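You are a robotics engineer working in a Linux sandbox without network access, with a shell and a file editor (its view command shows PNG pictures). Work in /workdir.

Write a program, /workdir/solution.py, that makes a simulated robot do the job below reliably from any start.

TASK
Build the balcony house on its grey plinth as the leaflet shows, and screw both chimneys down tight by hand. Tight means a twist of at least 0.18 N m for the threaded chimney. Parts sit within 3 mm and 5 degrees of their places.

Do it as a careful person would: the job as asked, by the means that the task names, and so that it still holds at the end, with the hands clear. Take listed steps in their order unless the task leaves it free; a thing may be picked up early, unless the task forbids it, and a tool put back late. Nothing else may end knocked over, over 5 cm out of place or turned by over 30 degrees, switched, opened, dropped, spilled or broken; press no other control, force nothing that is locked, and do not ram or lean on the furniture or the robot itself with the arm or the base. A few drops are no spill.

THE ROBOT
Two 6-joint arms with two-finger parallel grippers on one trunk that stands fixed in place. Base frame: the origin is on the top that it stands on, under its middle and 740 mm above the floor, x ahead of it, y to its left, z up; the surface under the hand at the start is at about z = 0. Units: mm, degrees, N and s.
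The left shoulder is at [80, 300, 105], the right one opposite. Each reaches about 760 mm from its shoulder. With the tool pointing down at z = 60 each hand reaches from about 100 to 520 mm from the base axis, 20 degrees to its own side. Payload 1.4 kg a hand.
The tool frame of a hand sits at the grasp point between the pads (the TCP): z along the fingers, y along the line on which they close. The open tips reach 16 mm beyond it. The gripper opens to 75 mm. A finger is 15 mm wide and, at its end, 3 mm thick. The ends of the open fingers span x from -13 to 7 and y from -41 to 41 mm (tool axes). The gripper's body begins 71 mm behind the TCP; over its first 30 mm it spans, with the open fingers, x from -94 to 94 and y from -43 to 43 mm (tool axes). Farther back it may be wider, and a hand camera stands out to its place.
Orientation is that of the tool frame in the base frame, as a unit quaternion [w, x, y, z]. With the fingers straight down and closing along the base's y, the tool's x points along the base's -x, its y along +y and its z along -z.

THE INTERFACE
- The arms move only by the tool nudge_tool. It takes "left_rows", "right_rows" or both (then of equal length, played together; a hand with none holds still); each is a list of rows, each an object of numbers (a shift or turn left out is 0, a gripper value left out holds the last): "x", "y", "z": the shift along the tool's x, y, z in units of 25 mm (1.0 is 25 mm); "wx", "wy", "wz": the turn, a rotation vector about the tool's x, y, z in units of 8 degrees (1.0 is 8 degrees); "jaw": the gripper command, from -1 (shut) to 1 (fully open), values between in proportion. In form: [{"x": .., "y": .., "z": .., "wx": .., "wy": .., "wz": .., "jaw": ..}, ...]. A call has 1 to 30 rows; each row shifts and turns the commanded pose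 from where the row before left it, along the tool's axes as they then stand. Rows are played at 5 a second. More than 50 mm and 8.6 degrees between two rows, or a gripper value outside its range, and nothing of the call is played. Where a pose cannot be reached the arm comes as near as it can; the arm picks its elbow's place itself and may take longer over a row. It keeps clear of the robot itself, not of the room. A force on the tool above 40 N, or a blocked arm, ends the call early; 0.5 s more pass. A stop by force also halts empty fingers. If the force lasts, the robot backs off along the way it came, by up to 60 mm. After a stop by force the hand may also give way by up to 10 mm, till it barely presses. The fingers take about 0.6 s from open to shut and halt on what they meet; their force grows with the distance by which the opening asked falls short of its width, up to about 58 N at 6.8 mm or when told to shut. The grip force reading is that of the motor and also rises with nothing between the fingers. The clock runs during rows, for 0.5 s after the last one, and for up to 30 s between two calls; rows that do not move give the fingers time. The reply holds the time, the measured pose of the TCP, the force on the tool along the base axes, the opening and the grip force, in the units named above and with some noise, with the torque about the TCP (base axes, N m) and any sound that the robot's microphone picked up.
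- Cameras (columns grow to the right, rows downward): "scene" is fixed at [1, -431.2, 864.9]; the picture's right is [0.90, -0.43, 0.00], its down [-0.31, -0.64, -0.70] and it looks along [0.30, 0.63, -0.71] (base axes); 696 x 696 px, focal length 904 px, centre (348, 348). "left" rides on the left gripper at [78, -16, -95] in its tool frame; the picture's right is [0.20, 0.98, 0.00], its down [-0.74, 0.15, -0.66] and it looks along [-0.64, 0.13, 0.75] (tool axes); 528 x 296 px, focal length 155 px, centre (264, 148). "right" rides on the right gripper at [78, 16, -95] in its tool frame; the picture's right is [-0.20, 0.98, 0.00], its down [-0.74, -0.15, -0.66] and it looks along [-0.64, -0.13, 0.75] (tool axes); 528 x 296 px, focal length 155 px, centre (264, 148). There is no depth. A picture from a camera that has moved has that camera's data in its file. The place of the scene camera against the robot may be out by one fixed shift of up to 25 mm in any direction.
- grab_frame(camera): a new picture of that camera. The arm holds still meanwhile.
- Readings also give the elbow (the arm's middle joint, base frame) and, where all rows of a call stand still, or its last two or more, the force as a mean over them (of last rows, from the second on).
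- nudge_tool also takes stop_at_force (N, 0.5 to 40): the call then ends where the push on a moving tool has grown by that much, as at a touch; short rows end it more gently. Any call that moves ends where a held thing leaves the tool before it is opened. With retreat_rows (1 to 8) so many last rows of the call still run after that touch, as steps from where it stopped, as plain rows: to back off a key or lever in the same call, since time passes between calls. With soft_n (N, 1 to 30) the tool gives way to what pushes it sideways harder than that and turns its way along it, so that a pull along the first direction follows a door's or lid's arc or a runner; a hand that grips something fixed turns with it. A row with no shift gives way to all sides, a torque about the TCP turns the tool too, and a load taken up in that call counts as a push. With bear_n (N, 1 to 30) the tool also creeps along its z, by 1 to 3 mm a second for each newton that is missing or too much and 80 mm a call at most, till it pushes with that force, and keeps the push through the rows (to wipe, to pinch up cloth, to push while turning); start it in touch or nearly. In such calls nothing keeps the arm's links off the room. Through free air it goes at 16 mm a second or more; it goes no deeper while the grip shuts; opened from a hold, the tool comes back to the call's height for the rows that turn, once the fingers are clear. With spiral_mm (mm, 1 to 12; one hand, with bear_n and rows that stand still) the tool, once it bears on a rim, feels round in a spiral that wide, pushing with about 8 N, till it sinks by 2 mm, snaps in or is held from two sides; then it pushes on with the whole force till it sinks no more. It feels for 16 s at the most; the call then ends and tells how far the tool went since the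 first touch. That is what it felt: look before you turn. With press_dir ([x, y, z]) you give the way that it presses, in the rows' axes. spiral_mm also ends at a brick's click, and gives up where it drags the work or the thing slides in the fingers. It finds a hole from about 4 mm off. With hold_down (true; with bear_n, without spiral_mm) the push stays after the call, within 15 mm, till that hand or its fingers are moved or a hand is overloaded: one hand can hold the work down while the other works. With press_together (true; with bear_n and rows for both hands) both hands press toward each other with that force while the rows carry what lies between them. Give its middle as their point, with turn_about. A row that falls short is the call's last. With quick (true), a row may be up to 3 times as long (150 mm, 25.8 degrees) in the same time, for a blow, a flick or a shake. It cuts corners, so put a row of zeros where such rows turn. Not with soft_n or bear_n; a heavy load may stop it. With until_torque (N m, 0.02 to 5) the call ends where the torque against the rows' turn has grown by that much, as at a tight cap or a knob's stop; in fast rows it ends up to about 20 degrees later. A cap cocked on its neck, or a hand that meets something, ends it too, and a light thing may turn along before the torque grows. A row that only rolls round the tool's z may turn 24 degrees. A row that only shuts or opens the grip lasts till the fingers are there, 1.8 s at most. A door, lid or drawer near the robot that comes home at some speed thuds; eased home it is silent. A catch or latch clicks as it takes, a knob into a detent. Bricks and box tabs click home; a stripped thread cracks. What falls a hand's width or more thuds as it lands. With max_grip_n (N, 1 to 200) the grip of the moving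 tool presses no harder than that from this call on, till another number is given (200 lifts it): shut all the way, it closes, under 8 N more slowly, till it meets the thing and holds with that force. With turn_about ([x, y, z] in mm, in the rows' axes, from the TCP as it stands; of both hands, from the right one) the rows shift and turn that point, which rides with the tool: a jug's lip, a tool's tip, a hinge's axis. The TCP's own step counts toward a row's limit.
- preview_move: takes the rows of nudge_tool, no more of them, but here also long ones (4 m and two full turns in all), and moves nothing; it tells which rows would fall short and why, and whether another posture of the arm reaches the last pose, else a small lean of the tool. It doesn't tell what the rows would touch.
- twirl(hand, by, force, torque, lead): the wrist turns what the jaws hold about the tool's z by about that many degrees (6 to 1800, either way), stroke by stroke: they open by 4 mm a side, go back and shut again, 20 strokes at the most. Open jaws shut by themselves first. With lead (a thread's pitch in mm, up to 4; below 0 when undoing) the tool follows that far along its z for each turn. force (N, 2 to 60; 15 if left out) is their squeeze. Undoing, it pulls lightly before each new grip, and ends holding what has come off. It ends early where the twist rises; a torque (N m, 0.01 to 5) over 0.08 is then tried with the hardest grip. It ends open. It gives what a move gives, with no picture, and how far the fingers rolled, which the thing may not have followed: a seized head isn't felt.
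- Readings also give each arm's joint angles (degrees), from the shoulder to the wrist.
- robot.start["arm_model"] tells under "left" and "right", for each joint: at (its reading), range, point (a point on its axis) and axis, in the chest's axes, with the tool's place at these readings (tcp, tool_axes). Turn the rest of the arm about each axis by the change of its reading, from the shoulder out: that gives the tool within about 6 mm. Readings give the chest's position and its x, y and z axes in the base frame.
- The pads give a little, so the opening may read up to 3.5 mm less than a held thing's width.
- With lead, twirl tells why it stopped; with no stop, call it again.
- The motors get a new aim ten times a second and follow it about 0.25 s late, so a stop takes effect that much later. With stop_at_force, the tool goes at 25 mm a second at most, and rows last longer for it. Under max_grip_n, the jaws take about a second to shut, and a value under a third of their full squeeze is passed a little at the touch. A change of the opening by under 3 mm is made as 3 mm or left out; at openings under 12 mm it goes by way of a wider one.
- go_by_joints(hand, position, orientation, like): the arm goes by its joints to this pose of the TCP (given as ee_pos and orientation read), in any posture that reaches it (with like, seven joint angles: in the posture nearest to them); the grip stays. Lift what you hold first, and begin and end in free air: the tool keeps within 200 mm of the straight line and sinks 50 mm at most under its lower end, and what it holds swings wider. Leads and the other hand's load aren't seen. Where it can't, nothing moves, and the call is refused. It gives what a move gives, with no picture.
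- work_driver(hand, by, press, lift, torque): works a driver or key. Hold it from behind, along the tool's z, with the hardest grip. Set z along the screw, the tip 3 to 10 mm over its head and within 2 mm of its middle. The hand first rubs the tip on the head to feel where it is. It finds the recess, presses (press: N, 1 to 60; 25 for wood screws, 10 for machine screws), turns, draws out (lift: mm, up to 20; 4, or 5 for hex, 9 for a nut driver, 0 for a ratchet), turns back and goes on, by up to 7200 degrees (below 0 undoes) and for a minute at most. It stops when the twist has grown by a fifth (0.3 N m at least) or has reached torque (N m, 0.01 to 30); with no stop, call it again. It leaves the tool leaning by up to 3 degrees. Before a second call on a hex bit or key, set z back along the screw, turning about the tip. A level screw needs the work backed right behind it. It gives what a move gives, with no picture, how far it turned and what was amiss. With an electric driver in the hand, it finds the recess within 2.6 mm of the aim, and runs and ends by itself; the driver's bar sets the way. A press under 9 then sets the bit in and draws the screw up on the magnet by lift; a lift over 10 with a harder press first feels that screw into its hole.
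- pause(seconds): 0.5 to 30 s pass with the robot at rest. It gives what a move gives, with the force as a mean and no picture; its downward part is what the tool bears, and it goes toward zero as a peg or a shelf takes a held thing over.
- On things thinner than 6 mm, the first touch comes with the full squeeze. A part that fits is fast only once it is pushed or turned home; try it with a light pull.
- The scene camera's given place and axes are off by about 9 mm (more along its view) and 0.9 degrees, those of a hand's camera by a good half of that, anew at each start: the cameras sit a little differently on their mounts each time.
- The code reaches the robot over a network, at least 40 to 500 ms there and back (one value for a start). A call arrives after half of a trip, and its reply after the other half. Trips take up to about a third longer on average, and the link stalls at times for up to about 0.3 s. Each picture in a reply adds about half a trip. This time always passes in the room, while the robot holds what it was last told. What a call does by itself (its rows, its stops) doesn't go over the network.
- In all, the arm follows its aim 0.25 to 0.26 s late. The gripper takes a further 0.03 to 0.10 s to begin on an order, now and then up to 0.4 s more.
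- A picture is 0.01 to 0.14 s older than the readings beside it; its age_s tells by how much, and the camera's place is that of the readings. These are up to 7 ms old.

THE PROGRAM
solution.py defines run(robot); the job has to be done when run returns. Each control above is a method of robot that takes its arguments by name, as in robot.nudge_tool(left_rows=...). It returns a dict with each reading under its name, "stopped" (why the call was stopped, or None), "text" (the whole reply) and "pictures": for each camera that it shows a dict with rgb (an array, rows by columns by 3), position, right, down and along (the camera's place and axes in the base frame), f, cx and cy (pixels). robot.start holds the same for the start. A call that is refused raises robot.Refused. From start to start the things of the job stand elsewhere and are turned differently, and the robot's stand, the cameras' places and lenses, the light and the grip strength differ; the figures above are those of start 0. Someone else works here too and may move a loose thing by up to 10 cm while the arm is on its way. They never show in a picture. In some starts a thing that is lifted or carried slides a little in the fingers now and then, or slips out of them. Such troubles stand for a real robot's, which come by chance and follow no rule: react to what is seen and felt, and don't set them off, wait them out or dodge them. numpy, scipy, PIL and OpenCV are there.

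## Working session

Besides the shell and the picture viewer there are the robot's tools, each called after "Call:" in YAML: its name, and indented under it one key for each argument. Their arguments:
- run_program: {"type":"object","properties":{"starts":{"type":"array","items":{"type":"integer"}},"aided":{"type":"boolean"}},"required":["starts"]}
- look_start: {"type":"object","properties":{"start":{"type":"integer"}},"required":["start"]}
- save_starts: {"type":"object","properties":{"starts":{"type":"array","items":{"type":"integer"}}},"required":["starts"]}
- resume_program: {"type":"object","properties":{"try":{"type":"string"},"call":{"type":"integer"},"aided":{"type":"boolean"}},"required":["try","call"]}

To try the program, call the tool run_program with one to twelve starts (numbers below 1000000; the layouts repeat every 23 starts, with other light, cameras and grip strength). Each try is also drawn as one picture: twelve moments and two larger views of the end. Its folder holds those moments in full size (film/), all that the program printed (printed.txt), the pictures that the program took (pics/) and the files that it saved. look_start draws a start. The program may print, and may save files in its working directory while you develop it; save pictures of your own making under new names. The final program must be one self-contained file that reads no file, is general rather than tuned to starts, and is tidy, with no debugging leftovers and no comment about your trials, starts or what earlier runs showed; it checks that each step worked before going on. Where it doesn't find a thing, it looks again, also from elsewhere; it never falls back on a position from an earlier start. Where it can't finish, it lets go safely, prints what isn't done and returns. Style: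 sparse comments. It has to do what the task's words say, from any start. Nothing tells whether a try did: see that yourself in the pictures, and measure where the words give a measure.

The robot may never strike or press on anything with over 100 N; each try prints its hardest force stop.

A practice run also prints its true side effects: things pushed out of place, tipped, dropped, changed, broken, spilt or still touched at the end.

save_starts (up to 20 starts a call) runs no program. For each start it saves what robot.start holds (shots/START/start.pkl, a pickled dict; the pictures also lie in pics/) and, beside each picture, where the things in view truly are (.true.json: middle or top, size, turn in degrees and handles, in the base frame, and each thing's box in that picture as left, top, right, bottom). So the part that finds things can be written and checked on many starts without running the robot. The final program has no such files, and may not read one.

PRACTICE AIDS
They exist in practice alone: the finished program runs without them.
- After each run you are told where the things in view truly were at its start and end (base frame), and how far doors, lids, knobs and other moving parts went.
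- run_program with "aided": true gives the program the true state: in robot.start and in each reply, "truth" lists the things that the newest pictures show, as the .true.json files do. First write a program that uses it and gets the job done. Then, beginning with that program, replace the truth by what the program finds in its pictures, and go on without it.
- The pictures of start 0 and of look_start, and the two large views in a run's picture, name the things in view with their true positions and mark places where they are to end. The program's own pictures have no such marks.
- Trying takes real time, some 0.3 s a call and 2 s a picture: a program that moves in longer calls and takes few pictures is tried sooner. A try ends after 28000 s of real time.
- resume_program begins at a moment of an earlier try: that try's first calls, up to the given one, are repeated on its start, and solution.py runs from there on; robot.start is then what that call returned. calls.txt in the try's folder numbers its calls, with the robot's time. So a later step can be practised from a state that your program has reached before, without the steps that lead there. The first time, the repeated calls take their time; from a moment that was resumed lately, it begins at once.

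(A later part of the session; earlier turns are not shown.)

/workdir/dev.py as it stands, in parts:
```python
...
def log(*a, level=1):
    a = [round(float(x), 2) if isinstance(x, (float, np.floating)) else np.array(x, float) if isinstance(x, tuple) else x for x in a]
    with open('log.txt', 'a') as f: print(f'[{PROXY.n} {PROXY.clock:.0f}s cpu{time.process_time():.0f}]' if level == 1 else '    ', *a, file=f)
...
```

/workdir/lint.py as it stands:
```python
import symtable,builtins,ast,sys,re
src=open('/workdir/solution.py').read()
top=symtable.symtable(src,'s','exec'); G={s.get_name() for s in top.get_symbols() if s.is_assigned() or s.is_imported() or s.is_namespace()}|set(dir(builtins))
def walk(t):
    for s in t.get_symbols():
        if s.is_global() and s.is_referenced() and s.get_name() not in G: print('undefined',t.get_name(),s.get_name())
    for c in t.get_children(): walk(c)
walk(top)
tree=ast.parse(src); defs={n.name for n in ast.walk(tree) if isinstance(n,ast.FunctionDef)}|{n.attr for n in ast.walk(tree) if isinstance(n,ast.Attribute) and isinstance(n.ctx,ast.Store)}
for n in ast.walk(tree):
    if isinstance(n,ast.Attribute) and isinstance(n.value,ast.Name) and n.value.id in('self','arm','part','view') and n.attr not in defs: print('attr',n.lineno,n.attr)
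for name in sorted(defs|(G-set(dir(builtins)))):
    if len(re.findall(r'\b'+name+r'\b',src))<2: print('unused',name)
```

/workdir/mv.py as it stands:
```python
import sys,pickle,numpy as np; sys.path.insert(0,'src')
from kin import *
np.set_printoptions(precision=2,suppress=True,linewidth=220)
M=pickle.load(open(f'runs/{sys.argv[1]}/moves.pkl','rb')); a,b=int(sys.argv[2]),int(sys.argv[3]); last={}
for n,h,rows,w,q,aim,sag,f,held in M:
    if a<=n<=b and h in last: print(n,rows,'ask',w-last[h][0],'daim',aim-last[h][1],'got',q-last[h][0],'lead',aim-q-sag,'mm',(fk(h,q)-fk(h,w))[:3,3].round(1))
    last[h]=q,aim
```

Call:
run_program:
  starts: [1,3,4,5,7,8,11,16,18,19,21,22]
  aided: true

```text
start 1: the program ran to its end; ended at 1096 s after 540 calls; force stops 0; side effects: none; picture: runs/018_start1/film.png
truly, at the start (base frame, mm): house plinth middle [384.0, -216.0, 106.0], turned -91.0 degrees; ground storey middle [114.0, -7.0, 35.0], turned 96.0 degrees; balcony floor middle [348.0, 7.0, 9.0], turned -92.0 degrees; upper storey middle [498.0, -169.0, 36.0], turned -94.0 degrees; tiled roof middle [513.0, 127.0, 18.0], turned 30.0 degrees; house door middle [430.0, -405.0, 38.0], turned -90.0 degrees; balcony shutter middle [430.0, -347.0, 38.0], turned -90.0 degrees; balcony shutter middle [430.0, -463.0, 38.0], turned -90.0 degrees; baluster middle [557.0, -494.0, 20.0], turned 163.0 degrees; baluster middle [497.0, -320.0, 20.0], turned -62.0 degrees; baluster middle [271.0, -176.0, 20.0], turned -49.0 degrees; baluster middle [605.0, -444.0, 20.0], turned 168.0 degrees; handrail middle [338.0, 185.0, 6.0], turned 119.0 degrees; threaded chimney middle [244.0, -223.0, 15.0], turned 150.0 degrees; threaded chimney middle [285.0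, -363.0, 15.0], turned 92.0 degrees; lacquer tin middle [490.0, 345.0, 31.0], turned -90.0 degrees
truly, at the end (base frame, mm): house plinth middle [407.0, -205.0, 106.0], turned -126.0 degrees; ground storey middle [206.0, -52.0, 35.0], turned -134.0 degrees; balcony floor middle [348.0, 7.0, 9.0], turned -92.0 degrees; upper storey middle [167.0, 109.0, 36.0], turned -43.0 degrees; tiled roof middle [513.0, 127.0, 18.0], turned 30.0 degrees; house door middle [430.0, -405.0, 38.0], turned -90.0 degrees; balcony shutter middle [430.0, -347.0, 38.0], turned -90.0 degrees; balcony shutter middle [430.0, -463.0, 38.0], turned -90.0 degrees; baluster middle [557.0, -494.0, 20.0], turned 163.0 degrees; baluster middle [497.0, -320.0, 20.0], turned -62.0 degrees; baluster middle [271.0, -176.0, 20.0], turned -49.0 degrees; handrail middle [338.0, 185.0, 6.0], turned 119.0 degrees; threaded chimney middle [244.0, -223.0, 15.0], turned 150.0 degrees; threaded chimney middle [285.0, -363.0, 15.0], turned 92.0 degrees; bus bonnet middle [222.0, -605.0, 14.0], turned -90.0 degrees; wheel set middle [225.0, -688.0, 20.0], turned -90.0 degrees
Setback: the ground storey could not be reached
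Setback: the ground storey could not be reached
Setback: the ground storey could not be reached
Setback: the ground storey could not be reached
Setback: the ground storey could not be reached
Setback: the ground storey could not be reached
Setback: the ground storey could not be reached
Setback: the ground storey could not be reached
Setback: the ground storey could not be reached
Setback: the ground storey could not be reached
Setback: the ground storey could not be reached
Setback: the ground storey could not be reached
Setback: the ground storey could not be reached
Not done: ground storey not fitted, door not fitted, floor not fitted, upper storey not fitted, shutter not fitted, shutter not fitted, baluster not fitted, baluster not fitted, baluster not fitted, baluster not fitted, handrail not fitted, roof not fitted, chimney not fitted, chimney not fitted

start 3: the program ran to its end; ended at 2035 s after 1829 calls; force stops 0; side effects: none; picture: runs/018_start3/film.png
truly, at the start (base frame, mm): house plinth middle [365.0, -190.0, 106.0], turned 2.0 degrees; ground storey middle [171.0, 199.0, 35.0], turned 72.0 degrees; balcony floor middle [268.0, 33.0, 9.0], turned 18.0 degrees; upper storey middle [479.0, 11.0, 36.0], turned -97.0 degrees; tiled roof middle [373.0, 252.0, 18.0], turned -73.0 degrees; house door middle [430.0, -405.0, 38.0], turned -90.0 degrees; balcony shutter middle [430.0, -347.0, 38.0], turned -90.0 degrees; balcony shutter middle [430.0, -463.0, 38.0], turned -90.0 degrees; baluster middle [299.0, -288.0, 20.0], turned -50.0 degrees; baluster middle [314.0, -343.0, 20.0], turned 97.0 degrees; baluster middle [509.0, -256.0, 20.0], turned 107.0 degrees; baluster middle [534.0, -494.0, 20.0], turned 97.0 degrees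; handrail middle [418.0, -13.0, 6.0], turned -90.0 degrees; threaded chimney middle [170.0, -194.0, 15.0], turned -61.0 degrees; threaded chimney middle [221.0, -168.0, 15.0], turned -138.0 degrees; lacquer tin middle [490.0, 345.0, 31.0], turned -90.0 degrees
truly, at the end (base frame, mm): house plinth middle [385.0, -183.0, 106.0], turned -14.0 degrees; ground storey middle [392.0, -156.0, 55.0], turned -15.0 degrees; balcony floor middle [386.0, -178.0, 99.0], turned -15.0 degrees; upper storey middle [393.0, -157.0, 133.0], turned 166.0 degrees; tiled roof middle [373.0, 252.0, 18.0], turned -73.0 degrees; balcony shutter middle [134.0, 74.0, 32.0], turned -123.0 degrees; balcony shutter middle [430.0, -463.0, 38.0], turned -90.0 degrees; baluster middle [299.0, -288.0, 20.0], turned -50.0 degrees; baluster middle [314.0, -343.0, 20.0], turned 97.0 degrees; baluster middle [534.0, -494.0, 20.0], turned 97.0 degrees; handrail middle [418.0, -13.0, 6.0], turned -90.0 degrees; threaded chimney middle [170.0, -194.0, 15.0], turned -61.0 degrees; threaded chimney middle [221.0, -168.0, 15.0], turned -138.0 degrees; bus bonnet middle [222.0, -605.0, 14.0], turned -90.0 degrees; wheel set middle [225.0, -688.0, 20.0], turned -90.0 degrees; wheel set middle [317.0, -688.0, 20.0], turned -90.0 degrees
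Setback: the upper storey is not where it was
Setback: the upper storey is not where it was
Setback: the shutter would not go in
Setback: the shutter would not go in
Setback: the shutter would not go in
Setback: the shutter would not go in
Setback: the shutter is not where it was
Setback: the shutter would not go in
Setback: the shutter would not go in
Setback: the shutter would not go in
Setback: the shutter would not go in
Setback: the shutter would not go in
Setback: the shutter is not where it was
Setback: the shutter would not go in
Setback: the shutter would not go in
Not done: shutter not fitted, shutter not fitted, baluster not fitted, baluster not fitted, baluster not fitted, baluster not fitted, handrail not fitted, roof not fitted, chimney not fitted, chimney not fitted

start 4: the program ran to its end; ended at 1659 s after 995 calls; force stops 0; side effects: none; picture: runs/018_start4/film.png
truly, at the start (base frame, mm): house plinth middle [412.0, -196.0, 106.0], turned -105.0 degrees; ground storey middle [182.0, 181.0, 35.0], turned 90.0 degrees; balcony floor middle [296.0, 1.0, 9.0], turned -93.0 degrees; upper storey middle [470.0, 23.0, 36.0], turned -88.0 degrees; tiled roof middle [364.0, 216.0, 18.0], turned -112.0 degrees; house door middle [430.0, -405.0, 38.0], turned -90.0 degrees; balcony shutter middle [430.0, -347.0, 38.0], turned -90.0 degrees; balcony shutter middle [430.0, -463.0, 38.0], turned -90.0 degrees; baluster middle [277.0, -355.0, 20.0], turned 152.0 degrees; baluster middle [258.0, -182.0, 20.0], turned 43.0 degrees; baluster middle [319.0, -390.0, 6.0], turned -90.0 degrees; baluster middle [228.0, -251.0, 20.0], turned 45.0 degrees; handrail middle [416.0, 24.0, 6.0], turned 88.0 degrees; threaded chimney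 middle [161.0, -108.0, 15.0], turned 101.0 degrees; threaded chimney middle [218.0, -349.0, 15.0], turned -124.0 degrees; lacquer tin middle [490.0, 345.0, 31.0], turned -90.0 degrees
truly, at the end (base frame, mm): house plinth middle [399.0, -183.0, 106.0], turned -124.0 degrees; ground storey middle [422.0, -198.0, 55.0], turned -125.0 degrees; balcony floor middle [404.0, -186.0, 99.0], turned -123.0 degrees; upper storey middle [422.0, -198.0, 133.0], turned -124.0 degrees; tiled roof middle [422.0, -198.0, 187.0], turned -124.0 degrees; house door middle [409.0, -190.0, 57.0], turned -125.0 degrees; balcony shutter middle [426.0, -165.0, 133.0], turned -124.0 degrees; balcony shutter middle [392.0, -215.0, 133.0], turned -124.0 degrees; baluster middle [363.0, -181.0, 118.0], turned -123.0 degrees; baluster middle [402.0, -121.0, 118.0], turned 21.0 degrees; baluster middle [342.0, -211.0, 118.0], turned 107.0 degrees; baluster middle [382.0, -150.0, 118.0], turned 107.0 degrees; handrail middle [372.0, -165.0, 135.0], turned 57.0 degrees; threaded chimney middle [447.0, -161.0, 220.0], turned -33.0 degrees; threaded chimney middle [397.0, -236.0, 220.0], turned -85.0 degrees; bus bonnet middle [222.0, -605.0, 14.0], turned -90.0 degrees
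Setback: the baluster would not go in
Setback: the baluster is not where it was
The house is built and both chimneys are tight.

start 5: the program ran to its end; ended at 1370 s after 1050 calls; force stops 0; side effects: none; picture: runs/018_start5/film.png
truly, at the start (base frame, mm): house plinth middle [399.0, 206.0, 106.0], turned -90.0 degrees; ground storey middle [177.0, 405.0, 35.0], turned 67.0 degrees; balcony floor middle [348.0, 408.0, 9.0], turned 168.0 degrees; upper storey middle [291.0, 575.0, 36.0], turned 108.0 degrees; tiled roof middle [400.0, 605.0, 18.0], turned -90.0 degrees; house door middle [430.0, -5.0, 38.0], turned -90.0 degrees; balcony shutter middle [430.0, 53.0, 38.0], turned -90.0 degrees; balcony shutter middle [430.0, -63.0, 38.0], turned -90.0 degrees; baluster middle [478.0, 345.0, 20.0], turned -97.0 degrees; baluster middle [485.0, 85.0, 20.0], turned 100.0 degrees; baluster middle [251.0, 52.0, 20.0], turned 115.0 degrees; baluster middle [268.0, 171.0, 20.0], turned 40.0 degrees; handrail middle [504.0, 606.0, 6.0], turned -92.0 degrees; threaded chimney middle [181.0, 117.0, 15.0], turned 76.0 degrees; threaded chimney middle [292.0, 95.0, 15.0], turned 17.0 degrees; bus bumper middle [407.0, -286.0, 7.0], turned -90.0 degrees
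truly, at the end (base frame, mm): house plinth middle [390.0, 211.0, 106.0], turned -61.0 degrees; ground storey middle [415.0, 224.0, 55.0], turned -62.0 degrees; balcony floor middle [395.0, 214.0, 99.0], turned -62.0 degrees; upper storey middle [415.0, 224.0, 133.0], turned -62.0 degrees; tiled roof middle [415.0, 225.0, 187.0], turned 118.0 degrees; house door middle [402.0, 217.0, 57.0], turned -61.0 degrees; balcony shutter middle [388.0, 243.0, 133.0], turned -62.0 degrees; balcony shutter middle [416.0, 191.0, 133.0], turned -62.0 degrees; baluster middle [387.0, 149.0, 118.0], turned -139.0 degrees; baluster middle [353.0, 213.0, 118.0], turned 44.0 degrees; baluster middle [371.0, 181.0, 118.0], turned 119.0 degrees; baluster middle [336.0, 244.0, 118.0], turned 46.0 degrees; handrail middle [362.0, 198.0, 135.0], turned 118.0 degrees; threaded chimney middle [437.0, 185.0, 220.0], turned 154.0 degrees; threaded chimney middle [393.0, 264.0, 220.0], turned 31.0 degrees; wheel set middle [225.0, -288.0, 20.0], turned -90.0 degrees
Setback: the ground storey is not where it was
Setback: the left arm was stopped on its way
Setback: the left arm was stopped on its way
Setback: the chimney could not be reached
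Setback: the chimney could not be reached
The house is built and both chimneys are tight.

start 7: the program ran to its end; ended at 1106 s after 833 calls; force stops 0; side effects: none; picture: runs/018_start7/film.png
truly, at the start (base frame, mm): house plinth middle [378.0, -181.0, 106.0], turned 27.0 degrees; ground storey middle [237.0, 196.0, 35.0], turned 60.0 degrees; balcony floor middle [318.0, 7.0, 9.0], turned -90.0 degrees; upper storey middle [497.0, 75.0, 36.0], turned -177.0 degrees; tiled roof middle [379.0, 269.0, 18.0], turned 86.0 degrees; house door middle [430.0, -405.0, 38.0], turned -90.0 degrees; balcony shutter middle [430.0, -347.0, 38.0], turned -90.0 degrees; balcony shutter middle [430.0, -463.0, 38.0], turned -90.0 degrees; baluster middle [481.0, -514.0, 20.0], turned -62.0 degrees; baluster middle [225.0, -283.0, 20.0], turned -136.0 degrees; baluster middle [473.0, -359.0, 20.0], turned -126.0 degrees; baluster middle [556.0, -498.0, 20.0], turned 82.0 degrees; handrail middle [162.0, -131.0, 6.0], turned -78.0 degrees; threaded chimney middle [239.0, -149.0, 15.0], turned -106.0 degrees; threaded chimney middle [284.0, -338.0, 15.0], turned -21.0 degrees; lacquer tin middle [490.0, 345.0, 31.0], turned -90.0 degrees
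truly, at the end (base frame, mm): house plinth middle [376.0, -183.0, 106.0], turned -18.0 degrees; ground storey middle [384.0, -156.0, 55.0], turned -17.0 degrees; balcony floor middle [377.0, -177.0, 99.0], turned -18.0 degrees; upper storey middle [384.0, -156.0, 133.0], turned -18.0 degrees; tiled roof middle [384.0, -155.0, 187.0], turned -18.0 degrees; baluster middle [314.0, -196.0, 118.0], turned 135.0 degrees; handrail middle [365.0, -213.0, 135.0], turned 162.0 degrees; threaded chimney middle [342.0, -143.0, 220.0], turned -108.0 degrees; threaded chimney middle [427.0, -170.0, 220.0], turned -64.0 degrees; bus bonnet middle [222.0, -605.0, 14.0], turned -90.0 degrees; wheel set middle [225.0, -688.0, 20.0], turned -90.0 degrees; wheel set middle [317.0, -688.0, 20.0], turned -90.0 degrees; bus roof middle [380.0, -605.0, 13.0], turned 0.0 degrees; bus bumper middle [407.0, -686.0, 7.0], turned -90.0 degrees; bus chassis middle [215.0, -880.0, 19.0], turned -90.0 degrees
Setback: the right arm was stopped on its way
The house is built and both chimneys are tight.

start 8: the program ran to its end; ended at 1570 s after 929 calls; force stops 0; side effects: none; picture: runs/018_start8/film.png
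truly, at the start (base frame, mm): house plinth middle [412.0, 193.0, 106.0], turned -103.0 degrees; ground storey middle [275.0, 684.0, 35.0], turned 70.0 degrees; balcony floor middle [193.0, 438.0, 9.0], turned 67.0 degrees; upper storey middle [433.0, 419.0, 36.0], turned -94.0 degrees; tiled roof middle [546.0, 519.0, 18.0], turned -101.0 degrees; house door middle [430.0, -5.0, 38.0], turned -90.0 degrees; balcony shutter middle [430.0, 53.0, 38.0], turned -90.0 degrees; balcony shutter middle [430.0, -63.0, 38.0], turned -90.0 degrees; baluster middle [306.0, -124.0, 20.0], turned -75.0 degrees; baluster middle [292.0, 190.0, 20.0], turned 43.0 degrees; baluster middle [294.0, 90.0, 20.0], turned -150.0 degrees; baluster middle [241.0, 30.0, 20.0], turned -111.0 degrees; handrail middle [211.0, 207.0, 6.0], turned 77.0 degrees; threaded chimney middle [137.0, 309.0, 15.0], turned 75.0 degrees; threaded chimney middle [282.0, 145.0, 15.0], turned 173.0 degrees; bus bumper middle [407.0, -286.0, 7.0], turned -90.0 degrees
truly, at the end (base frame, mm): house plinth middle [293.0, 367.0, 106.0], turned -103.0 degrees; ground storey middle [320.0, 361.0, 55.0], turned -103.0 degrees; balcony floor middle [299.0, 366.0, 99.0], turned -104.0 degrees; upper storey middle [320.0, 362.0, 133.0], turned -103.0 degrees; tiled roof middle [321.0, 362.0, 187.0], turned 77.0 degrees; house door middle [305.0, 364.0, 57.0], turned -103.0 degrees; balcony shutter middle [312.0, 394.0, 133.0], turned -103.0 degrees; balcony shutter middle [299.0, 335.0, 133.0], turned -103.0 degrees; baluster middle [251.0, 323.0, 118.0], turned -98.0 degrees; baluster middle [276.0, 428.0, 118.0], turned -25.0 degrees; baluster middle [267.0, 393.0, 118.0], turned -177.0 degrees; baluster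 middle [259.0, 358.0, 118.0], turned 14.0 degrees; handrail middle [263.0, 375.0, 135.0], turned 76.0 degrees; threaded chimney middle [137.0, 309.0, 15.0], turned 75.0 degrees; threaded chimney middle [331.0, 405.0, 220.0], turned 82.0 degrees; wheel set middle [317.0, -288.0, 20.0], turned -90.0 degrees
Setback: the right arm was stopped on its way
Setback: the house is not to be seen in its place
Setback: the right arm was stopped on its way
Setback: the right arm was stopped on its way
Setback: the right arm was stopped on its way
Setback: the right arm was stopped on its way
Setback: the right arm was stopped on its way
Setback: the right arm was stopped on its way
Setback: the right arm was stopped on its way
Setback: the right arm was stopped on its way
Setback: the right arm was stopped on its way
Setback: the right arm was stopped on its way
Setback: the right arm was stopped on its way
Not done: chimney not fitted

start 11: the program ran to its end; ended at 534 s after 303 calls; force stops 0; side effects: none; picture: runs/018_start11/film.png
truly, at the start (base frame, mm): house plinth middle [395.0, 221.0, 106.0], turned -94.0 degrees; ground storey middle [298.0, 590.0, 35.0], turned -19.0 degrees; balcony floor middle [213.0, 417.0, 9.0], turned -128.0 degrees; upper storey middle [454.0, 362.0, 36.0], turned 6.0 degrees; tiled roof middle [526.0, 562.0, 18.0], turned -157.0 degrees; house door middle [430.0, -5.0, 38.0], turned -90.0 degrees; balcony shutter middle [430.0, 53.0, 38.0], turned -90.0 degrees; balcony shutter middle [430.0, -63.0, 38.0], turned -90.0 degrees; baluster middle [532.0, -83.0, 20.0], turned -13.0 degrees; baluster middle [511.0, 153.0, 20.0], turned -146.0 degrees; baluster middle [392.0, 103.0, 20.0], turned 26.0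 degrees; baluster middle [314.0, 84.0, 20.0], turned 88.0 degrees; handrail middle [228.0, 129.0, 6.0], turned 96.0 degrees; threaded chimney middle [295.0, 269.0, 15.0], turned 133.0 degrees; threaded chimney middle [290.0, 185.0, 15.0], turned -165.0 degrees; bus bumper middle [407.0, -286.0, 7.0], turned -90.0 degrees
truly, at the end (base frame, mm): house plinth middle [425.0, 243.0, 106.0], turned -151.0 degrees; ground storey middle [438.0, 219.0, 55.0], turned -151.0 degrees; balcony floor middle [213.0, 417.0, 9.0], turned -128.0 degrees; upper storey middle [180.0, 13.0, 36.0], turned -66.0 degrees; tiled roof middle [526.0, 562.0, 18.0], turned -157.0 degrees; house door middle [347.0, 159.0, 4.0], turned 37.0 degrees; balcony shutter middle [430.0, 53.0, 38.0], turned -90.0 degrees; balcony shutter middle [430.0, -63.0, 38.0], turned -90.0 degrees; baluster middle [532.0, -83.0, 20.0], turned -13.0 degrees; baluster middle [511.0, 153.0, 20.0], turned -146.0 degrees; baluster middle [392.0, 103.0, 20.0], turned 26.0 degrees; baluster middle [314.0, 84.0, 20.0], turned 88.0 degrees; handrail middle [228.0, 129.0, 6.0], turned 96.0 degrees; threaded chimney middle [295.0, 269.0, 15.0], turned 133.0 degrees; threaded chimney middle [288.0, 185.0, 15.0], turned -167.0 degrees; lacquer tin middle [490.0, 745.0, 31.0], turned -90.0 degrees
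Setback: a part has been moved
Setback: the door is not in its place
Setback: neither hand can get at the door or its place
Setback: neither hand can get at the door or its place
Setback: neither hand can get at the door or its place
Setback: neither hand can get at the door or its place
Setback: neither hand can get at the door or its place
Setback: neither hand can get at the door or its place
Setback: neither hand can get at the door or its place
Setback: neither hand can get at the door or its place
Setback: neither hand can get at the door or its place
Setback: neither hand can get at the door or its place
Setback: neither hand can get at the door or its place
Setback: neither hand can get at the door or its place
Not done: door not fitted, floor not fitted, upper storey not fitted, shutter not fitted, shutter not fitted, baluster not fitted, baluster not fitted, baluster not fitted, baluster not fitted, handrail not fitted, roof not fitted, chimney not fitted, chimney not fitted

start 16: the program ran to its end; ended at 2304 s after 2151 calls; force stops 0; side effects: none; picture: runs/018_start16/film.png
truly, at the start (base frame, mm): house plinth middle [423.0, -189.0, 106.0], turned 11.0 degrees; ground storey middle [250.0, 163.0, 35.0], turned 5.0 degrees; balcony floor middle [195.0, 9.0, 9.0], turned -62.0 degrees; upper storey middle [581.0, 168.0, 36.0], turned -96.0 degrees; tiled roof middle [256.0, 286.0, 18.0], turned 6.0 degrees; house door middle [430.0, -405.0, 38.0], turned -90.0 degrees; balcony shutter middle [430.0, -347.0, 38.0], turned -90.0 degrees; balcony shutter middle [430.0, -463.0, 38.0], turned -90.0 degrees; baluster middle [504.0, -323.0, 20.0], turned 152.0 degrees; baluster middle [310.0, -303.0, 20.0], turned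 42.0 degrees; baluster middle [278.0, -139.0, 20.0], turned 172.0 degrees; baluster middle [496.0, -470.0, 20.0], turned 22.0 degrees; handrail middle [233.0, -208.0, 6.0], turned 171.0 degrees; threaded chimney middle [163.0, -286.0, 15.0], turned 88.0 degrees; lacquer tin middle [490.0, 345.0, 31.0], turned -90.0 degrees; lacquer tin middle [590.0, 330.0, 31.0], turned -90.0 degrees
truly, at the end (base frame, mm): house plinth middle [420.0, -175.0, 106.0], turned -15.0 degrees; ground storey middle [428.0, -148.0, 55.0], turned -15.0 degrees; balcony floor middle [421.0, -170.0, 99.0], turned -15.0 degrees; upper storey middle [429.0, -148.0, 133.0], turned 165.0 degrees; tiled roof middle [256.0, 286.0, 18.0], turned 6.0 degrees; balcony shutter middle [303.0, 152.0, 4.0], turned -37.0 degrees; balcony shutter middle [181.0, 178.0, 32.0], turned -1.0 degrees; baluster middle [504.0, -323.0, 20.0], turned 152.0 degrees; baluster middle [278.0, -139.0, 20.0], turned 172.0 degrees; baluster middle [496.0, -470.0, 20.0], turned 22.0 degrees; handrail middle [233.0, -208.0, 6.0], turned 171.0 degrees; threaded chimney middle [206.0, -141.0, 15.0], turned -26.0 degrees; threaded chimney middle [163.0, -286.0, 15.0], turned 88.0 degrees; bus bonnet middle [222.0, -605.0, 14.0], turned -90.0 degrees; wheel set middle [225.0, -688.0, 20.0], turned -90.0 degrees; wheel set middle [317.0, -688.0, 20.0], turned -90.0 degrees
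Setback: the floor is not where it was
Setback: the upper storey has slid in the fingers, or its place has moved
Setback: the left hand was held up
Setback: the upper storey is not where it was
Setback: the shutter would not go in
Setback: the shutter would not go in
Setback: the shutter would not go in
Setback: the shutter is not where it was
Setback: the shutter would not go in
Setback: the shutter is not where it was
Setback: the shutter would not go in
Setback: the shutter would not go in
Setback: the shutter would not go in
Setback: the shutter would not go in
Setback: the shutter would not go in
Setback: the shutter would not go in
Setback: the shutter would not go in
Not done: shutter not fitted, shutter not fitted, baluster not fitted, baluster not fitted, baluster not fitted, baluster not fitted, handrail not fitted, roof not fitted, chimney not fitted, chimney not fitted

start 18: the program ran to its end; ended at 1110 s after 699 calls; force stops 0; side effects: none; picture: runs/018_start18/film.png
truly, at the start (base frame, mm): house plinth middle [353.0, 82.0, 106.0], turned -71.0 degrees; ground storey middle [180.0, 473.0, 35.0], turned 131.0 degrees; balcony floor middle [313.0, 306.0, 9.0], turned 18.0 degrees; upper storey middle [513.0, 414.0, 36.0], turned 27.0 degrees; tiled roof middle [359.0, 522.0, 18.0], turned 77.0 degrees; house door middle [430.0, -105.0, 38.0], turned -90.0 degrees; balcony shutter middle [430.0, -47.0, 38.0], turned -90.0 degrees; balcony shutter middle [430.0, -163.0, 38.0], turned -90.0 degrees; baluster middle [341.0, 212.0, 20.0], turned -137.0 degrees; baluster middle [205.0, 167.0, 20.0], turned -24.0 degrees; baluster middle [243.0, 47.0, 20.0], turned 88.0 degrees; baluster middle [253.0, -158.0, 20.0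], turned -77.0 degrees; handrail middle [486.0, 241.0, 6.0], turned -90.0 degrees; threaded chimney middle [198.0, 96.0, 15.0], turned 52.0 degrees; threaded chimney middle [148.0, 85.0, 15.0], turned 82.0 degrees; bus roof middle [380.0, -305.0, 13.0], turned 0.0 degrees
truly, at the end (base frame, mm): house plinth middle [353.0, 82.0, 106.0], turned -71.0 degrees; ground storey middle [380.0, 90.0, 55.0], turned -71.0 degrees; balcony floor middle [357.0, 84.0, 99.0], turned -71.0 degrees; upper storey middle [379.0, 91.0, 133.0], turned -72.0 degrees; tiled roof middle [359.0, 522.0, 18.0], turned 77.0 degrees; house door middle [366.0, 85.0, 57.0], turned -71.0 degrees; balcony shutter middle [355.0, 115.0, 134.0], turned -72.0 degrees; balcony shutter middle [374.0, 58.0, 134.0], turned -72.0 degrees; baluster middle [305.0, 124.0, 118.0], turned -123.0 degrees; baluster middle [316.0, 89.0, 118.0], turned 91.0 degrees; baluster middle [327.0, 55.0, 118.0], turned 68.0 degrees; baluster middle [339.0, 21.0, 118.0], turned -71.0 degrees; threaded chimney middle [198.0, 96.0, 15.0], turned 52.0 degrees; threaded chimney middle [148.0, 85.0, 15.0], turned 82.0 degrees; bus chassis middle [215.0, -580.0, 19.0], turned -90.0 degrees; wheel set middle [317.0, -388.0, 20.0], turned -90.0 degrees
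Setback: injected drop
Setback: injected drop
Setback: the shutter is not in its place
Setback: neither hand can get at the handrail or its place
Setback: neither hand can get at the handrail or its place
Setback: neither hand can get at the handrail or its place
Setback: neither hand can get at the handrail or its place
Setback: neither hand can get at the handrail or its place
Setback: neither hand can get at the handrail or its place
Setback: neither hand can get at the handrail or its place
Setback: neither hand can get at the handrail or its place
Setback: neither hand can get at the handrail or its place
Setback: neither hand can get at the handrail or its place
Setback: neither hand can get at the handrail or its place
Setback: neither hand can get at the handrail or its place
Setback: neither hand can get at the handrail or its place
Not done: handrail not fitted, roof not fitted, chimney not fitted, chimney not fitted

start 19: the program ran to its end; ended at 1839 s after 1282 calls; force stops 0; side effects: none; picture: runs/018_start19/film.png
truly, at the start (base frame, mm): house plinth middle [445.0, -217.0, 106.0], turned -108.0 degrees; ground storey middle [273.0, 269.0, 35.0], turned 137.0 degrees; balcony floor middle [266.0, -21.0, 9.0], turned -97.0 degrees; upper storey middle [479.0, -11.0, 36.0], turned 70.0 degrees; tiled roof middle [525.0, 189.0, 18.0], turned 152.0 degrees; house door middle [430.0, -405.0, 38.0], turned -90.0 degrees; balcony shutter middle [430.0, -347.0, 38.0], turned -90.0 degrees; balcony shutter middle [430.0, -463.0, 38.0], turned -90.0 degrees; baluster middle [224.0, -509.0, 20.0], turned -92.0 degrees; baluster middle [308.0, -326.0, 20.0], turned 136.0 degrees; baluster middle [394.0, -520.0, 20.0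], turned 128.0 degrees; baluster middle [512.0, -397.0, 20.0], turned 162.0 degrees; handrail middle [374.0, 3.0, 6.0], turned -84.0 degrees; threaded chimney middle [276.0, -185.0, 15.0], turned 98.0 degrees; threaded chimney middle [242.0, -371.0, 15.0], turned -32.0 degrees; bus bonnet middle [222.0, -605.0, 14.0], turned -90.0 degrees
truly, at the end (base frame, mm): house plinth middle [409.0, -198.0, 106.0], turned -132.0 degrees; ground storey middle [430.0, -216.0, 55.0], turned -131.0 degrees; balcony floor middle [413.0, -202.0, 99.0], turned -132.0 degrees; upper storey middle [429.0, -216.0, 133.0], turned -132.0 degrees; tiled roof middle [429.0, -217.0, 187.0], turned 48.0 degrees; house door middle [419.0, -206.0, 57.0], turned -132.0 degrees; balcony shutter middle [438.0, -184.0, 133.0], turned -132.0 degrees; balcony shutter middle [397.0, -228.0, 133.0], turned -132.0 degrees; baluster middle [349.0, -218.0, 118.0], turned -165.0 degrees; baluster middle [420.0, -137.0, 118.0], turned -178.0 degrees; baluster middle [374.0, -190.0, 118.0], turned -168.0 degrees; baluster middle [398.0, -164.0, 118.0], turned -24.0 degrees; handrail middle [385.0, -177.0, 135.0], turned -131.0 degrees; threaded chimney middle [459.0, -184.0, 220.0], turned 45.0 degrees; threaded chimney middle [399.0, -251.0, 220.0], turned -94.0 degrees; bus bonnet middle [222.0, -605.0, 14.0], turned -90.0 degrees
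Setback: injected drop
Setback: the right arm was stopped on its way
Setback: the shutter is not in its place
Setback: injected drop
Setback: the baluster slipped out of the fingers
Setback: a part has been moved
Setback: the left hand was held up
Setback: the left hand was held up
Setback: the left hand was held up
Setback: injected drop
Setback: the right arm was stopped on its way
Setback: the left hand was held up
The house is built and both chimneys are tight.

start 21: the program ran to its end; ended at 2029 s after 932 calls; force stops 0; side effects: none; picture: runs/018_start21/film.png
truly, at the start (base frame, mm): house plinth middle [413.0, 201.0, 106.0], turned -176.0 degrees; ground storey middle [199.0, 516.0, 35.0], turned 80.0 degrees; balcony floor middle [376.0, 398.0, 9.0], turned -87.0 degrees; upper storey middle [547.0, 550.0, 36.0], turned 112.0 degrees; tiled roof middle [391.0, 596.0, 18.0], turned 111.0 degrees; house door middle [430.0, -5.0, 38.0], turned -90.0 degrees; balcony shutter middle [430.0, 53.0, 38.0], turned -90.0 degrees; balcony shutter middle [430.0, -63.0, 38.0], turned -90.0 degrees; baluster middle [293.0, 12.0, 20.0], turned -14.0 degrees; baluster middle [482.0, 82.0, 20.0], turned 43.0 degrees; baluster middle [349.0, -130.0, 20.0], turned -22.0 degrees; baluster middle [455.0, -109.0, 20.0], turned -92.0 degrees; handrail middle [169.0, 228.0, 6.0], turned 86.0 degrees; threaded chimney middle [289.0, 289.0, 15.0], turned -142.0 degrees; threaded chimney middle [245.0, 195.0, 15.0], turned -22.0 degrees; bus bumper middle [407.0, -286.0, 7.0], turned -90.0 degrees
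truly, at the end (base frame, mm): house plinth middle [352.0, -4.0, 67.0], turned -177.0 degrees; ground storey middle [351.0, 45.0, 38.0], turned -178.0 degrees; balcony floor middle [352.0, 1.0, 62.0], turned -178.0 degrees; upper storey middle [355.0, -34.0, 39.0], turned -178.0 degrees; tiled roof middle [391.0, 596.0, 18.0], turned 111.0 degrees; house door middle [350.0, 42.0, 52.0], turned -178.0 degrees; balcony shutter middle [430.0, 53.0, 38.0], turned -90.0 degrees; balcony shutter middle [433.0, -63.0, 38.0], turned -90.0 degrees; baluster middle [482.0, 82.0, 20.0], turned 43.0 degrees; baluster middle [455.0, -109.0, 20.0], turned -92.0 degrees; handrail middle [169.0, 228.0, 6.0], turned 86.0 degrees; threaded chimney middle [253.0, 313.0, 15.0], turned -135.0 degrees; threaded chimney middle [245.0, 195.0, 15.0], turned -22.0 degrees
Setback: the floor is not in its place
Setback: the floor has slid in the fingers, or its place has moved
Setback: injected drop
Setback: the left arm was stopped on its way
Setback: the left hand was held up
Setback: the house is not to be seen in its place
Setback: the house is not to be seen in its place
Setback: the house is not to be seen in its place
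Setback: the house is not to be seen in its place
Setback: the house is not to be seen in its place
Setback: the house is not to be seen in its place
Setback: the house is not to be seen in its place
Setback: the house is not to be seen in its place
Setback: the house is not to be seen in its place
Setback: the house is not to be seen in its place
Not done: upper storey not fitted, shutter not fitted, shutter not fitted, baluster not fitted, baluster not fitted, baluster not fitted, baluster not fitted, handrail not fitted, roof not fitted, chimney not fitted, chimney not fitted

start 22: the program ran to its end; ended at 1318 s after 545 calls; force stops 0; side effects: none; picture: runs/018_start22/film.png
truly, at the start (base frame, mm): house plinth middle [425.0, 123.0, 106.0], turned 16.0 degrees; ground storey middle [89.0, 445.0, 35.0], turned 130.0 degrees; balcony floor middle [314.0, 325.0, 9.0], turned -86.0 degrees; upper storey middle [426.0, 319.0, 36.0], turned -107.0 degrees; tiled roof middle [368.0, 531.0, 18.0], turned -90.0 degrees; house door middle [430.0, -105.0, 38.0], turned -90.0 degrees; balcony shutter middle [430.0, -47.0, 38.0], turned -90.0 degrees; balcony shutter middle [430.0, -163.0, 38.0], turned -90.0 degrees; baluster middle [309.0, -164.0, 20.0], turned 96.0 degrees; baluster middle [275.0, 69.0, 20.0], turned -6.0 degrees; baluster middle [492.0, -78.0, 20.0], turned -165.0 degrees; baluster middle [513.0, -145.0, 20.0], turned -69.0 degrees; handrail middle [453.0, -2.0, 6.0], turned -7.0 degrees; threaded chimney middle [216.0, 144.0, 15.0], turned 125.0 degrees; threaded chimney middle [285.0, 206.0, 15.0], turned 13.0 degrees; bus roof middle [380.0, -305.0, 13.0], turned 0.0 degrees
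truly, at the end (base frame, mm): house plinth middle [432.0, 130.0, 106.0], turned -59.0 degrees; ground storey middle [456.0, 145.0, 55.0], turned -59.0 degrees; balcony floor middle [250.0, 110.0, 11.0], turned -100.0 degrees; upper storey middle [426.0, 319.0, 36.0], turned -107.0 degrees; tiled roof middle [368.0, 531.0, 18.0], turned -90.0 degrees; house door middle [443.0, 138.0, 57.0], turned -58.0 degrees; balcony shutter middle [430.0, -47.0, 38.0], turned -90.0 degrees; balcony shutter middle [430.0, -163.0, 38.0], turned -90.0 degrees; baluster middle [309.0, -164.0, 20.0], turned 96.0 degrees; baluster middle [492.0, -78.0, 20.0], turned -165.0 degrees; baluster middle [513.0, -145.0, 20.0], turned -69.0 degrees; handrail middle [453.0, -2.0, 6.0], turned -7.0 degrees; threaded chimney middle [193.0, 147.0, 15.0], turned 114.0 degrees; threaded chimney middle [284.0, 207.0, 15.0], turned 11.0 degrees; bus chassis middle [215.0, -580.0, 19.0], turned -90.0 degrees; lacquer tin middle [490.0, 645.0, 31.0], turned -90.0 degrees
Setback: the floor is not in its place
Setback: neither hand can get at the floor or its place
Setback: neither hand can get at the floor or its place
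Setback: neither hand can get at the floor or its place
Setback: neither hand can get at the floor or its place
Setback: neither hand can get at the floor or its place
Setback: neither hand can get at the floor or its place
Setback: neither hand can get at the floor or its place
Setback: neither hand can get at the floor or its place
Setback: neither hand can get at the floor or its place
Setback: neither hand can get at the floor or its place
Setback: neither hand can get at the floor or its place
Setback: neither hand can get at the floor or its place
Not done: floor not fitted, upper storey not fitted, shutter not fitted, shutter not fitted, baluster not fitted, baluster not fitted, baluster not fitted, baluster not fitted, handrail not fitted, roof not fitted, chimney not fitted, chimney not fitted
```

```bash
cd /workdir
cat > lg.sh <<'EOF'
#!/bin/bash
# lg.sh run from to [grep -v pattern]
grep -v '^     [a-z]' runs/$1/log.txt | tr -s ' ' | sed 's/ cpu[0-9]*//; s/array//g; s/ plinth \[.*//; s/\[ /[/g' | awk -v a=$2 -v b=$3 '{n=substr($1,2)+0; if (n>=a && n<=b) print}' | grep -v -E "${4:-zzzz}" | cut -c1-${W:-165}
EOF
chmod +x lg.sh; ./lg.sh 018_start1 100 175 ' house |vs truth' | head -30; python mv.py 018_start1 120 135 | tr -s ' ' | cut -c1-230
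```

```text
[102 209s] at grasp [-0.94 -0.06 1.11 0.51 0.25 0.24] [-0.09 -0.3 -1.42]
[103 211s] shut 46.0 46.6 [0.4 -0.34 -1.02]
[106 212s] hold upper storey [1.35 -0.05 -1.03 0.09 -0.27 -0.17] [4.] [([0.82, 193.99])]
[108 218s] hold upper storey [1.33 -0.1 -0.83 0.06 -0.45 -0.3 ] [3.84] [([0.78, 200.35])]
[111 220s] lower -2.5 [0.48 0.53 2.83] [-0.18 -0.29 -0.15] [2.6 -0.9 2.7]
[115 224s] refind upper storey [-0.2 0.09 0.22 0.01 -0.02 -0.26] [0.86 0.82] [0.86 0.9 181.18]
[117 229s] refind
[119 230s] refind
[122 233s] at grasp [0.48 -0.16 0.1 0.02 0.21 0.4 ] [0.14 -0.45 -0.21]
[123 234s] shut 9.0 8.4 [-0.01 -0.53 -0.11]
[125 240s] dragged [-2.9 0.25 -0.2 0.3 0.24 1.94] 9.0
[129 243s] LEG ground storey left [194.65 -52.87] pinch [-42. 1.65 54. ] lean 7.0 [1. 31.26 0. 0. ]
[134 259s] refind ground storey [-0.42 0.13 -0.19 0.13 0.01 0.06] [0.85 0.82] [0.86 0.84 104.24]
[136 260s] refind ground storey [-0.13 -0.17 0.01 0.02 0.04 -0.06] [0.78] [0.78 0.94 151.54]
[138 262s] at grasp [0.05 -0. 0.19 -0.1 0. 0.05] [-0.01 0.03 -0.19]
[139 263s] shut 42.5 43.3 [-0.57 -0.01 -0.39]
[142 264s] hold ground storey [0.1 0.02 0.37 0.14 0.05 0.09] [3.65] [([0.81, 153.44])]
[144 270s] hold ground storey [0.04 0.04 0.11 0.09 -0.09 0.09] [3.77] [([0.83, 152.39])]
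[147 272s] lower -2.5 [0.27 -0.83 2.12] [0.08 -0. 0.12] [-0.3 1.1 5.4]
[151 276s] refind ground storey [1.66 -1.63 0.1 -0.01 0.01 -0.1 ] [0.83 0.8 ] [0.84 0.99 111.76]
[151 276s] LEG ground storey right final pinch [54. 1.65 52. ] lean 56.0 [0. 16.36 0. 0. ]
[154 287s] refind ground storey [-1.6 2.47 -0.21 -0.01 0.05 0.14] [0.85 0.84] [0.88 0.96 111.72]
[158 289s] refind ground storey [-0.73 0.59 -0.14 0.08 0.05 0.07] [0.88] [0.88 0.86 94.76]
[160 291s] HEARD right hand out of reach, approached as far as the arm can: row 2 (row 2: the arm would meet the robot's body; short by 7.0 mm and 0.0 degrees)
[160 291s] SETBACK the ground storey could not be reached
121 5 ask [ 0.15 1.98 9.16 -11.19 -0.19 0.35] daim [ 0.25 1.91 9.35 -11.23 -0.27 0.36] got [ 0.33 1.72 9.33 -11.04 0.11 0.73] lead [ 0.03 0.77 0.42 -0.57 0.06 0.2 ] mm [-1.5 -0.4 0.7]
122 1 ask [ 0.14 0.32 -0.39 0.05 0.02 0.14] daim [ 0.25 0.27 -1.42 0.24 0.03 0.26] got [-0.02 0.39 -0.28 -0.08 -0.11 -0.01] lead [ 0.3 0.59 -0.69 -0.22 0.21 0.47] mm [ 0.2 -0.5 -0.9]
123 1 ask [ 0.15 -0.07 -0.11 0.13 0.13 0.15] daim [0. 0. 0. 0. 0. 0.] got [ 0.02 -0.04 0.03 0.01 0. 0.02] lead [ 0.28 0.63 -0.72 -0.23 0.21 0.46] mm [ 0. -0.5 -0.8]
124 24 ask [ -2.96 12.82 -17.1 -1.35 5.89 33.85] daim [ -3.48 12.66 -16.96 -1.35 6.07 33.82] got [ -2.81 12.58 -16.74 -1.68 5.71 32.39] lead [-0.39 0.71 -0.94 0.1 0.57 1.89] mm [ 0.1 0.7 -0. ]
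125 1 ask [0. 0. 0. 0. 0. 0.] daim [ 0.39 -0.71 0.94 -0.1 -0.57 -1.89] got [ 0.09 0.04 -0.05 0.02 0.01 -0.01] lead [-0.09 -0.04 0.05 -0.02 -0.01 0.01] mm [-0.1 0.6 -0. ]
126 1 ask [-0.09 -0.04 0.05 -0.02 -0.01 0.01] daim [0. 0. 0. 0. 0. 0.] got [-0.07 -0.09 0.14 -0.15 -0.13 -0.05] lead [-0.02 0.05 -0.08 0.13 0.12 0.06] mm [-0. 0.5 -0. ]
127 5 ask [ -0.06 -0.72 -17.22 17.96 -0.01 -0.06] daim [ -0.11 -0.3 -17.72 18.25 -0.04 -0.17] got [ -0.05 -0.8 -17.2 18.12 0.11 -0.07] lead [-0.08 0.55 -0.6 0.26 -0.02 -0.04] mm [-0.6 -0.6 0.3]
130 31 ask [-91.36 -32.74 5.26 4.63 9.17 29.55] daim [-91.52 -32.81 5.32 4.76 9.57 30.01] got [-91.25 -32.5 4.46 4.84 9.19 29.56] lead [-0.35 0.24 0.27 0.21 0.36 0.41] mm [ 0.9 -0.7 2.9]
131 31 ask [-0.11 -0.24 0.8 -0.21 -0.02 -0.01] daim [0. 0. 0. 0. 0. 0.] got [-0.15 0.19 -0.08 0.18 0.12 -0.08] lead [-0.2 0.06 0.35 0.04 0.24 0.5 ] mm [-0.2 -1.2 2.1]
132 31 ask [154.01 29.2 -4.56 2.51 -1.86 -0.44] daim [154.36 29.32 -4.39 2.34 -2.86 -1.23] got [153.99 28.96 -5.24 2.88 -1.99 -0.32] lead [ 0.26 0.72 0.09 0.08 -0.25 -0.39] mm [-0.3 -0.6 4.4]
133 31 ask [ 0.02 0.24 0.68 -0.37 0.13 -0.12] daim [0. 0. 0. 0. 0. 0.] got [ 0.01 -0.01 0.02 -0. -0.17 -0.05] lead [ 0.25 0.74 0.07 0.09 -0.08 -0.34] mm [-0.8 -0.6 4.4]
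135 3 ask [ 0.46 -0.37 12.31 -11.4 0.18 0.07] daim [ 0.47 -0.77 12.93 -11.97 0.48 0.11] got [ 0.34 -0.19 12.56 -11.8 0.14 -0.09] lead [ 0.38 0.12 0.33 -0.02 0.21 -0.14] mm [ 0.8 -0.6 -2.2]
```

```bash
cd /workdir && ./lg.sh 018_start3 0 400 ' house |vs truth|lower|TRUE|at grasp' | grep -A32 'LEG upper' | head -36
```

```text
[285 362s] LEG upper storey left final pinch [-60. 1.65 55. ] lean 63.0 [1. 26.28 0. 0. ]
[288 372s] refind upper storey [-1.07 0.86 -0.07 -0.01 -0.04 0.02] [0.39 0.35] [0.84 0.31 106.79]
[291 374s] refind upper storey [0.93 -0.38 -0.11 0.04 -0.05 -0.03] [0.26] [0.84 0.16 115.99]
[291 374s] SETBACK the upper storey is not where it was
[306 405s] sighted upper storey 0.69 [468.75 5.39 35.34] [0. 0. -1.]
[314 434s] located upper storey 0.69 [468.66 5.39 35.73] [-0. 0. -1.] 0.0 [0.78 0.74 1356.49]
[314 434s] searched [469.58 6.36 25. ] []
[314 434s] LEG upper storey left [237. 30.1] pinch [60. 1.65 40. ] lean 157.5 [4. 50.23 0. 1. ]
[317 452s] refind upper storey [0.13 0.45 -0.49 0.24 0.03 -0.12] [0.8 0.77] [0.86 0.79 200.94]
[319 454s] refind upper storey [-0.06 0.03 -0.11 0.02 -0.06 0.03] [0.83] [0.86 0.82 216.58]
[323 458s] shut 42.6 43.3 [0.34 0.24 1.2 ]
[325 459s] hold upper storey [-0.26 0.17 1.27 -0.16 -0.09 0.38] [4.32] [([0.85, 224.02])]
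[327 463s] hold upper storey [-0.31 0.23 1.28 -0.28 -0.19 0.35] [4.23] [([0.81, 241.62])]
[337 471s] refind upper storey [0.18 0.92 -0.28 0.01 -0.01 1. ] [0.78 0.74] [0.87 0.75 202.14]
[337 471s] LEG upper storey left [137.57 109. ] pinch [-60. 1.65 40. ] lean 150.0 [2. 32.53 0. 1. ]
[339 478s] refind upper storey [0.35 1.01 0.27 -0.01 0.01 -2.39] [0.02 -0.01] [0.13 0.05 238.55]
[339 478s] SETBACK the upper storey is not where it was
[353 503s] sighted upper storey 0.71 [208.2 -66.79 36.06] [-0. 0.01 -1. ]
[361 532s] located upper storey 0.64 [207.8 -66.15 36.43] [0. -0.01 -1. ] 0.0 [0.68 0.78 1464.72]
[361 532s] searched [237.64 29.42 25. ] []
[361 532s] LEG upper storey left [126.69 22.24] pinch [0. 0. 54.] lean 180.0 [4. 46.85 0. 1. ]
[364 552s] refind upper storey [-0.33 0.6 0.29 -0.5 -0.16 -0.06] [0.82 0.78] [0.87 0.79 229.21]
[366 553s] refind upper storey [-0.05 0.02 0.02 0. -0.01 0.06] [0.79] [0.83 0.8 263.21]
[369 557s] shut 46.0 46.6 [-0.06 0.51 -0.65]
[371 558s] hold upper storey [-0.18 0.1 -0.96 -0.13 0.31 0.16] [4.19] [([0.78, 267.46])]
[373 563s] hold upper storey [-0.22 0.03 -0.94 0.02 0.4 0.07] [4.16] [([0.78, 267.56])]
[379 568s] refind upper storey [-0.29 -0.48 -0.16 -0.02 0.03 0.11] [0.82 0.78] [0.86 0.8 230.19]
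[379 568s] LEG upper storey left [200.56 163.33] pinch [-58. 1.65 16. ] lean 150.0 [2. 34.25 0. 1. ]
[382 570s] refind upper storey [0.2 0.45 0.07 -0.02 0.04 -0.06] [0.82 0.78] [0.85 0.81 151.28]
[384 572s] refind upper storey [0. -0.27 -0.05 -0.03 0.03 -0.03] [0.72] [0.81 0.75 149.71]
[390 578s] shut 46.0 43.3 [0.45 0.27 0.89]
[392 579s] hold upper storey [-0. -1.38 0.28 0.25 -0.3 0.4 ] [3.59] [([0.87, 113.92])]
[395 587s] hold upper storey [-1.94 -0.24 1.81 0.37 -0.21 0.99] [3.64] [([0.89, 109.99])]
```

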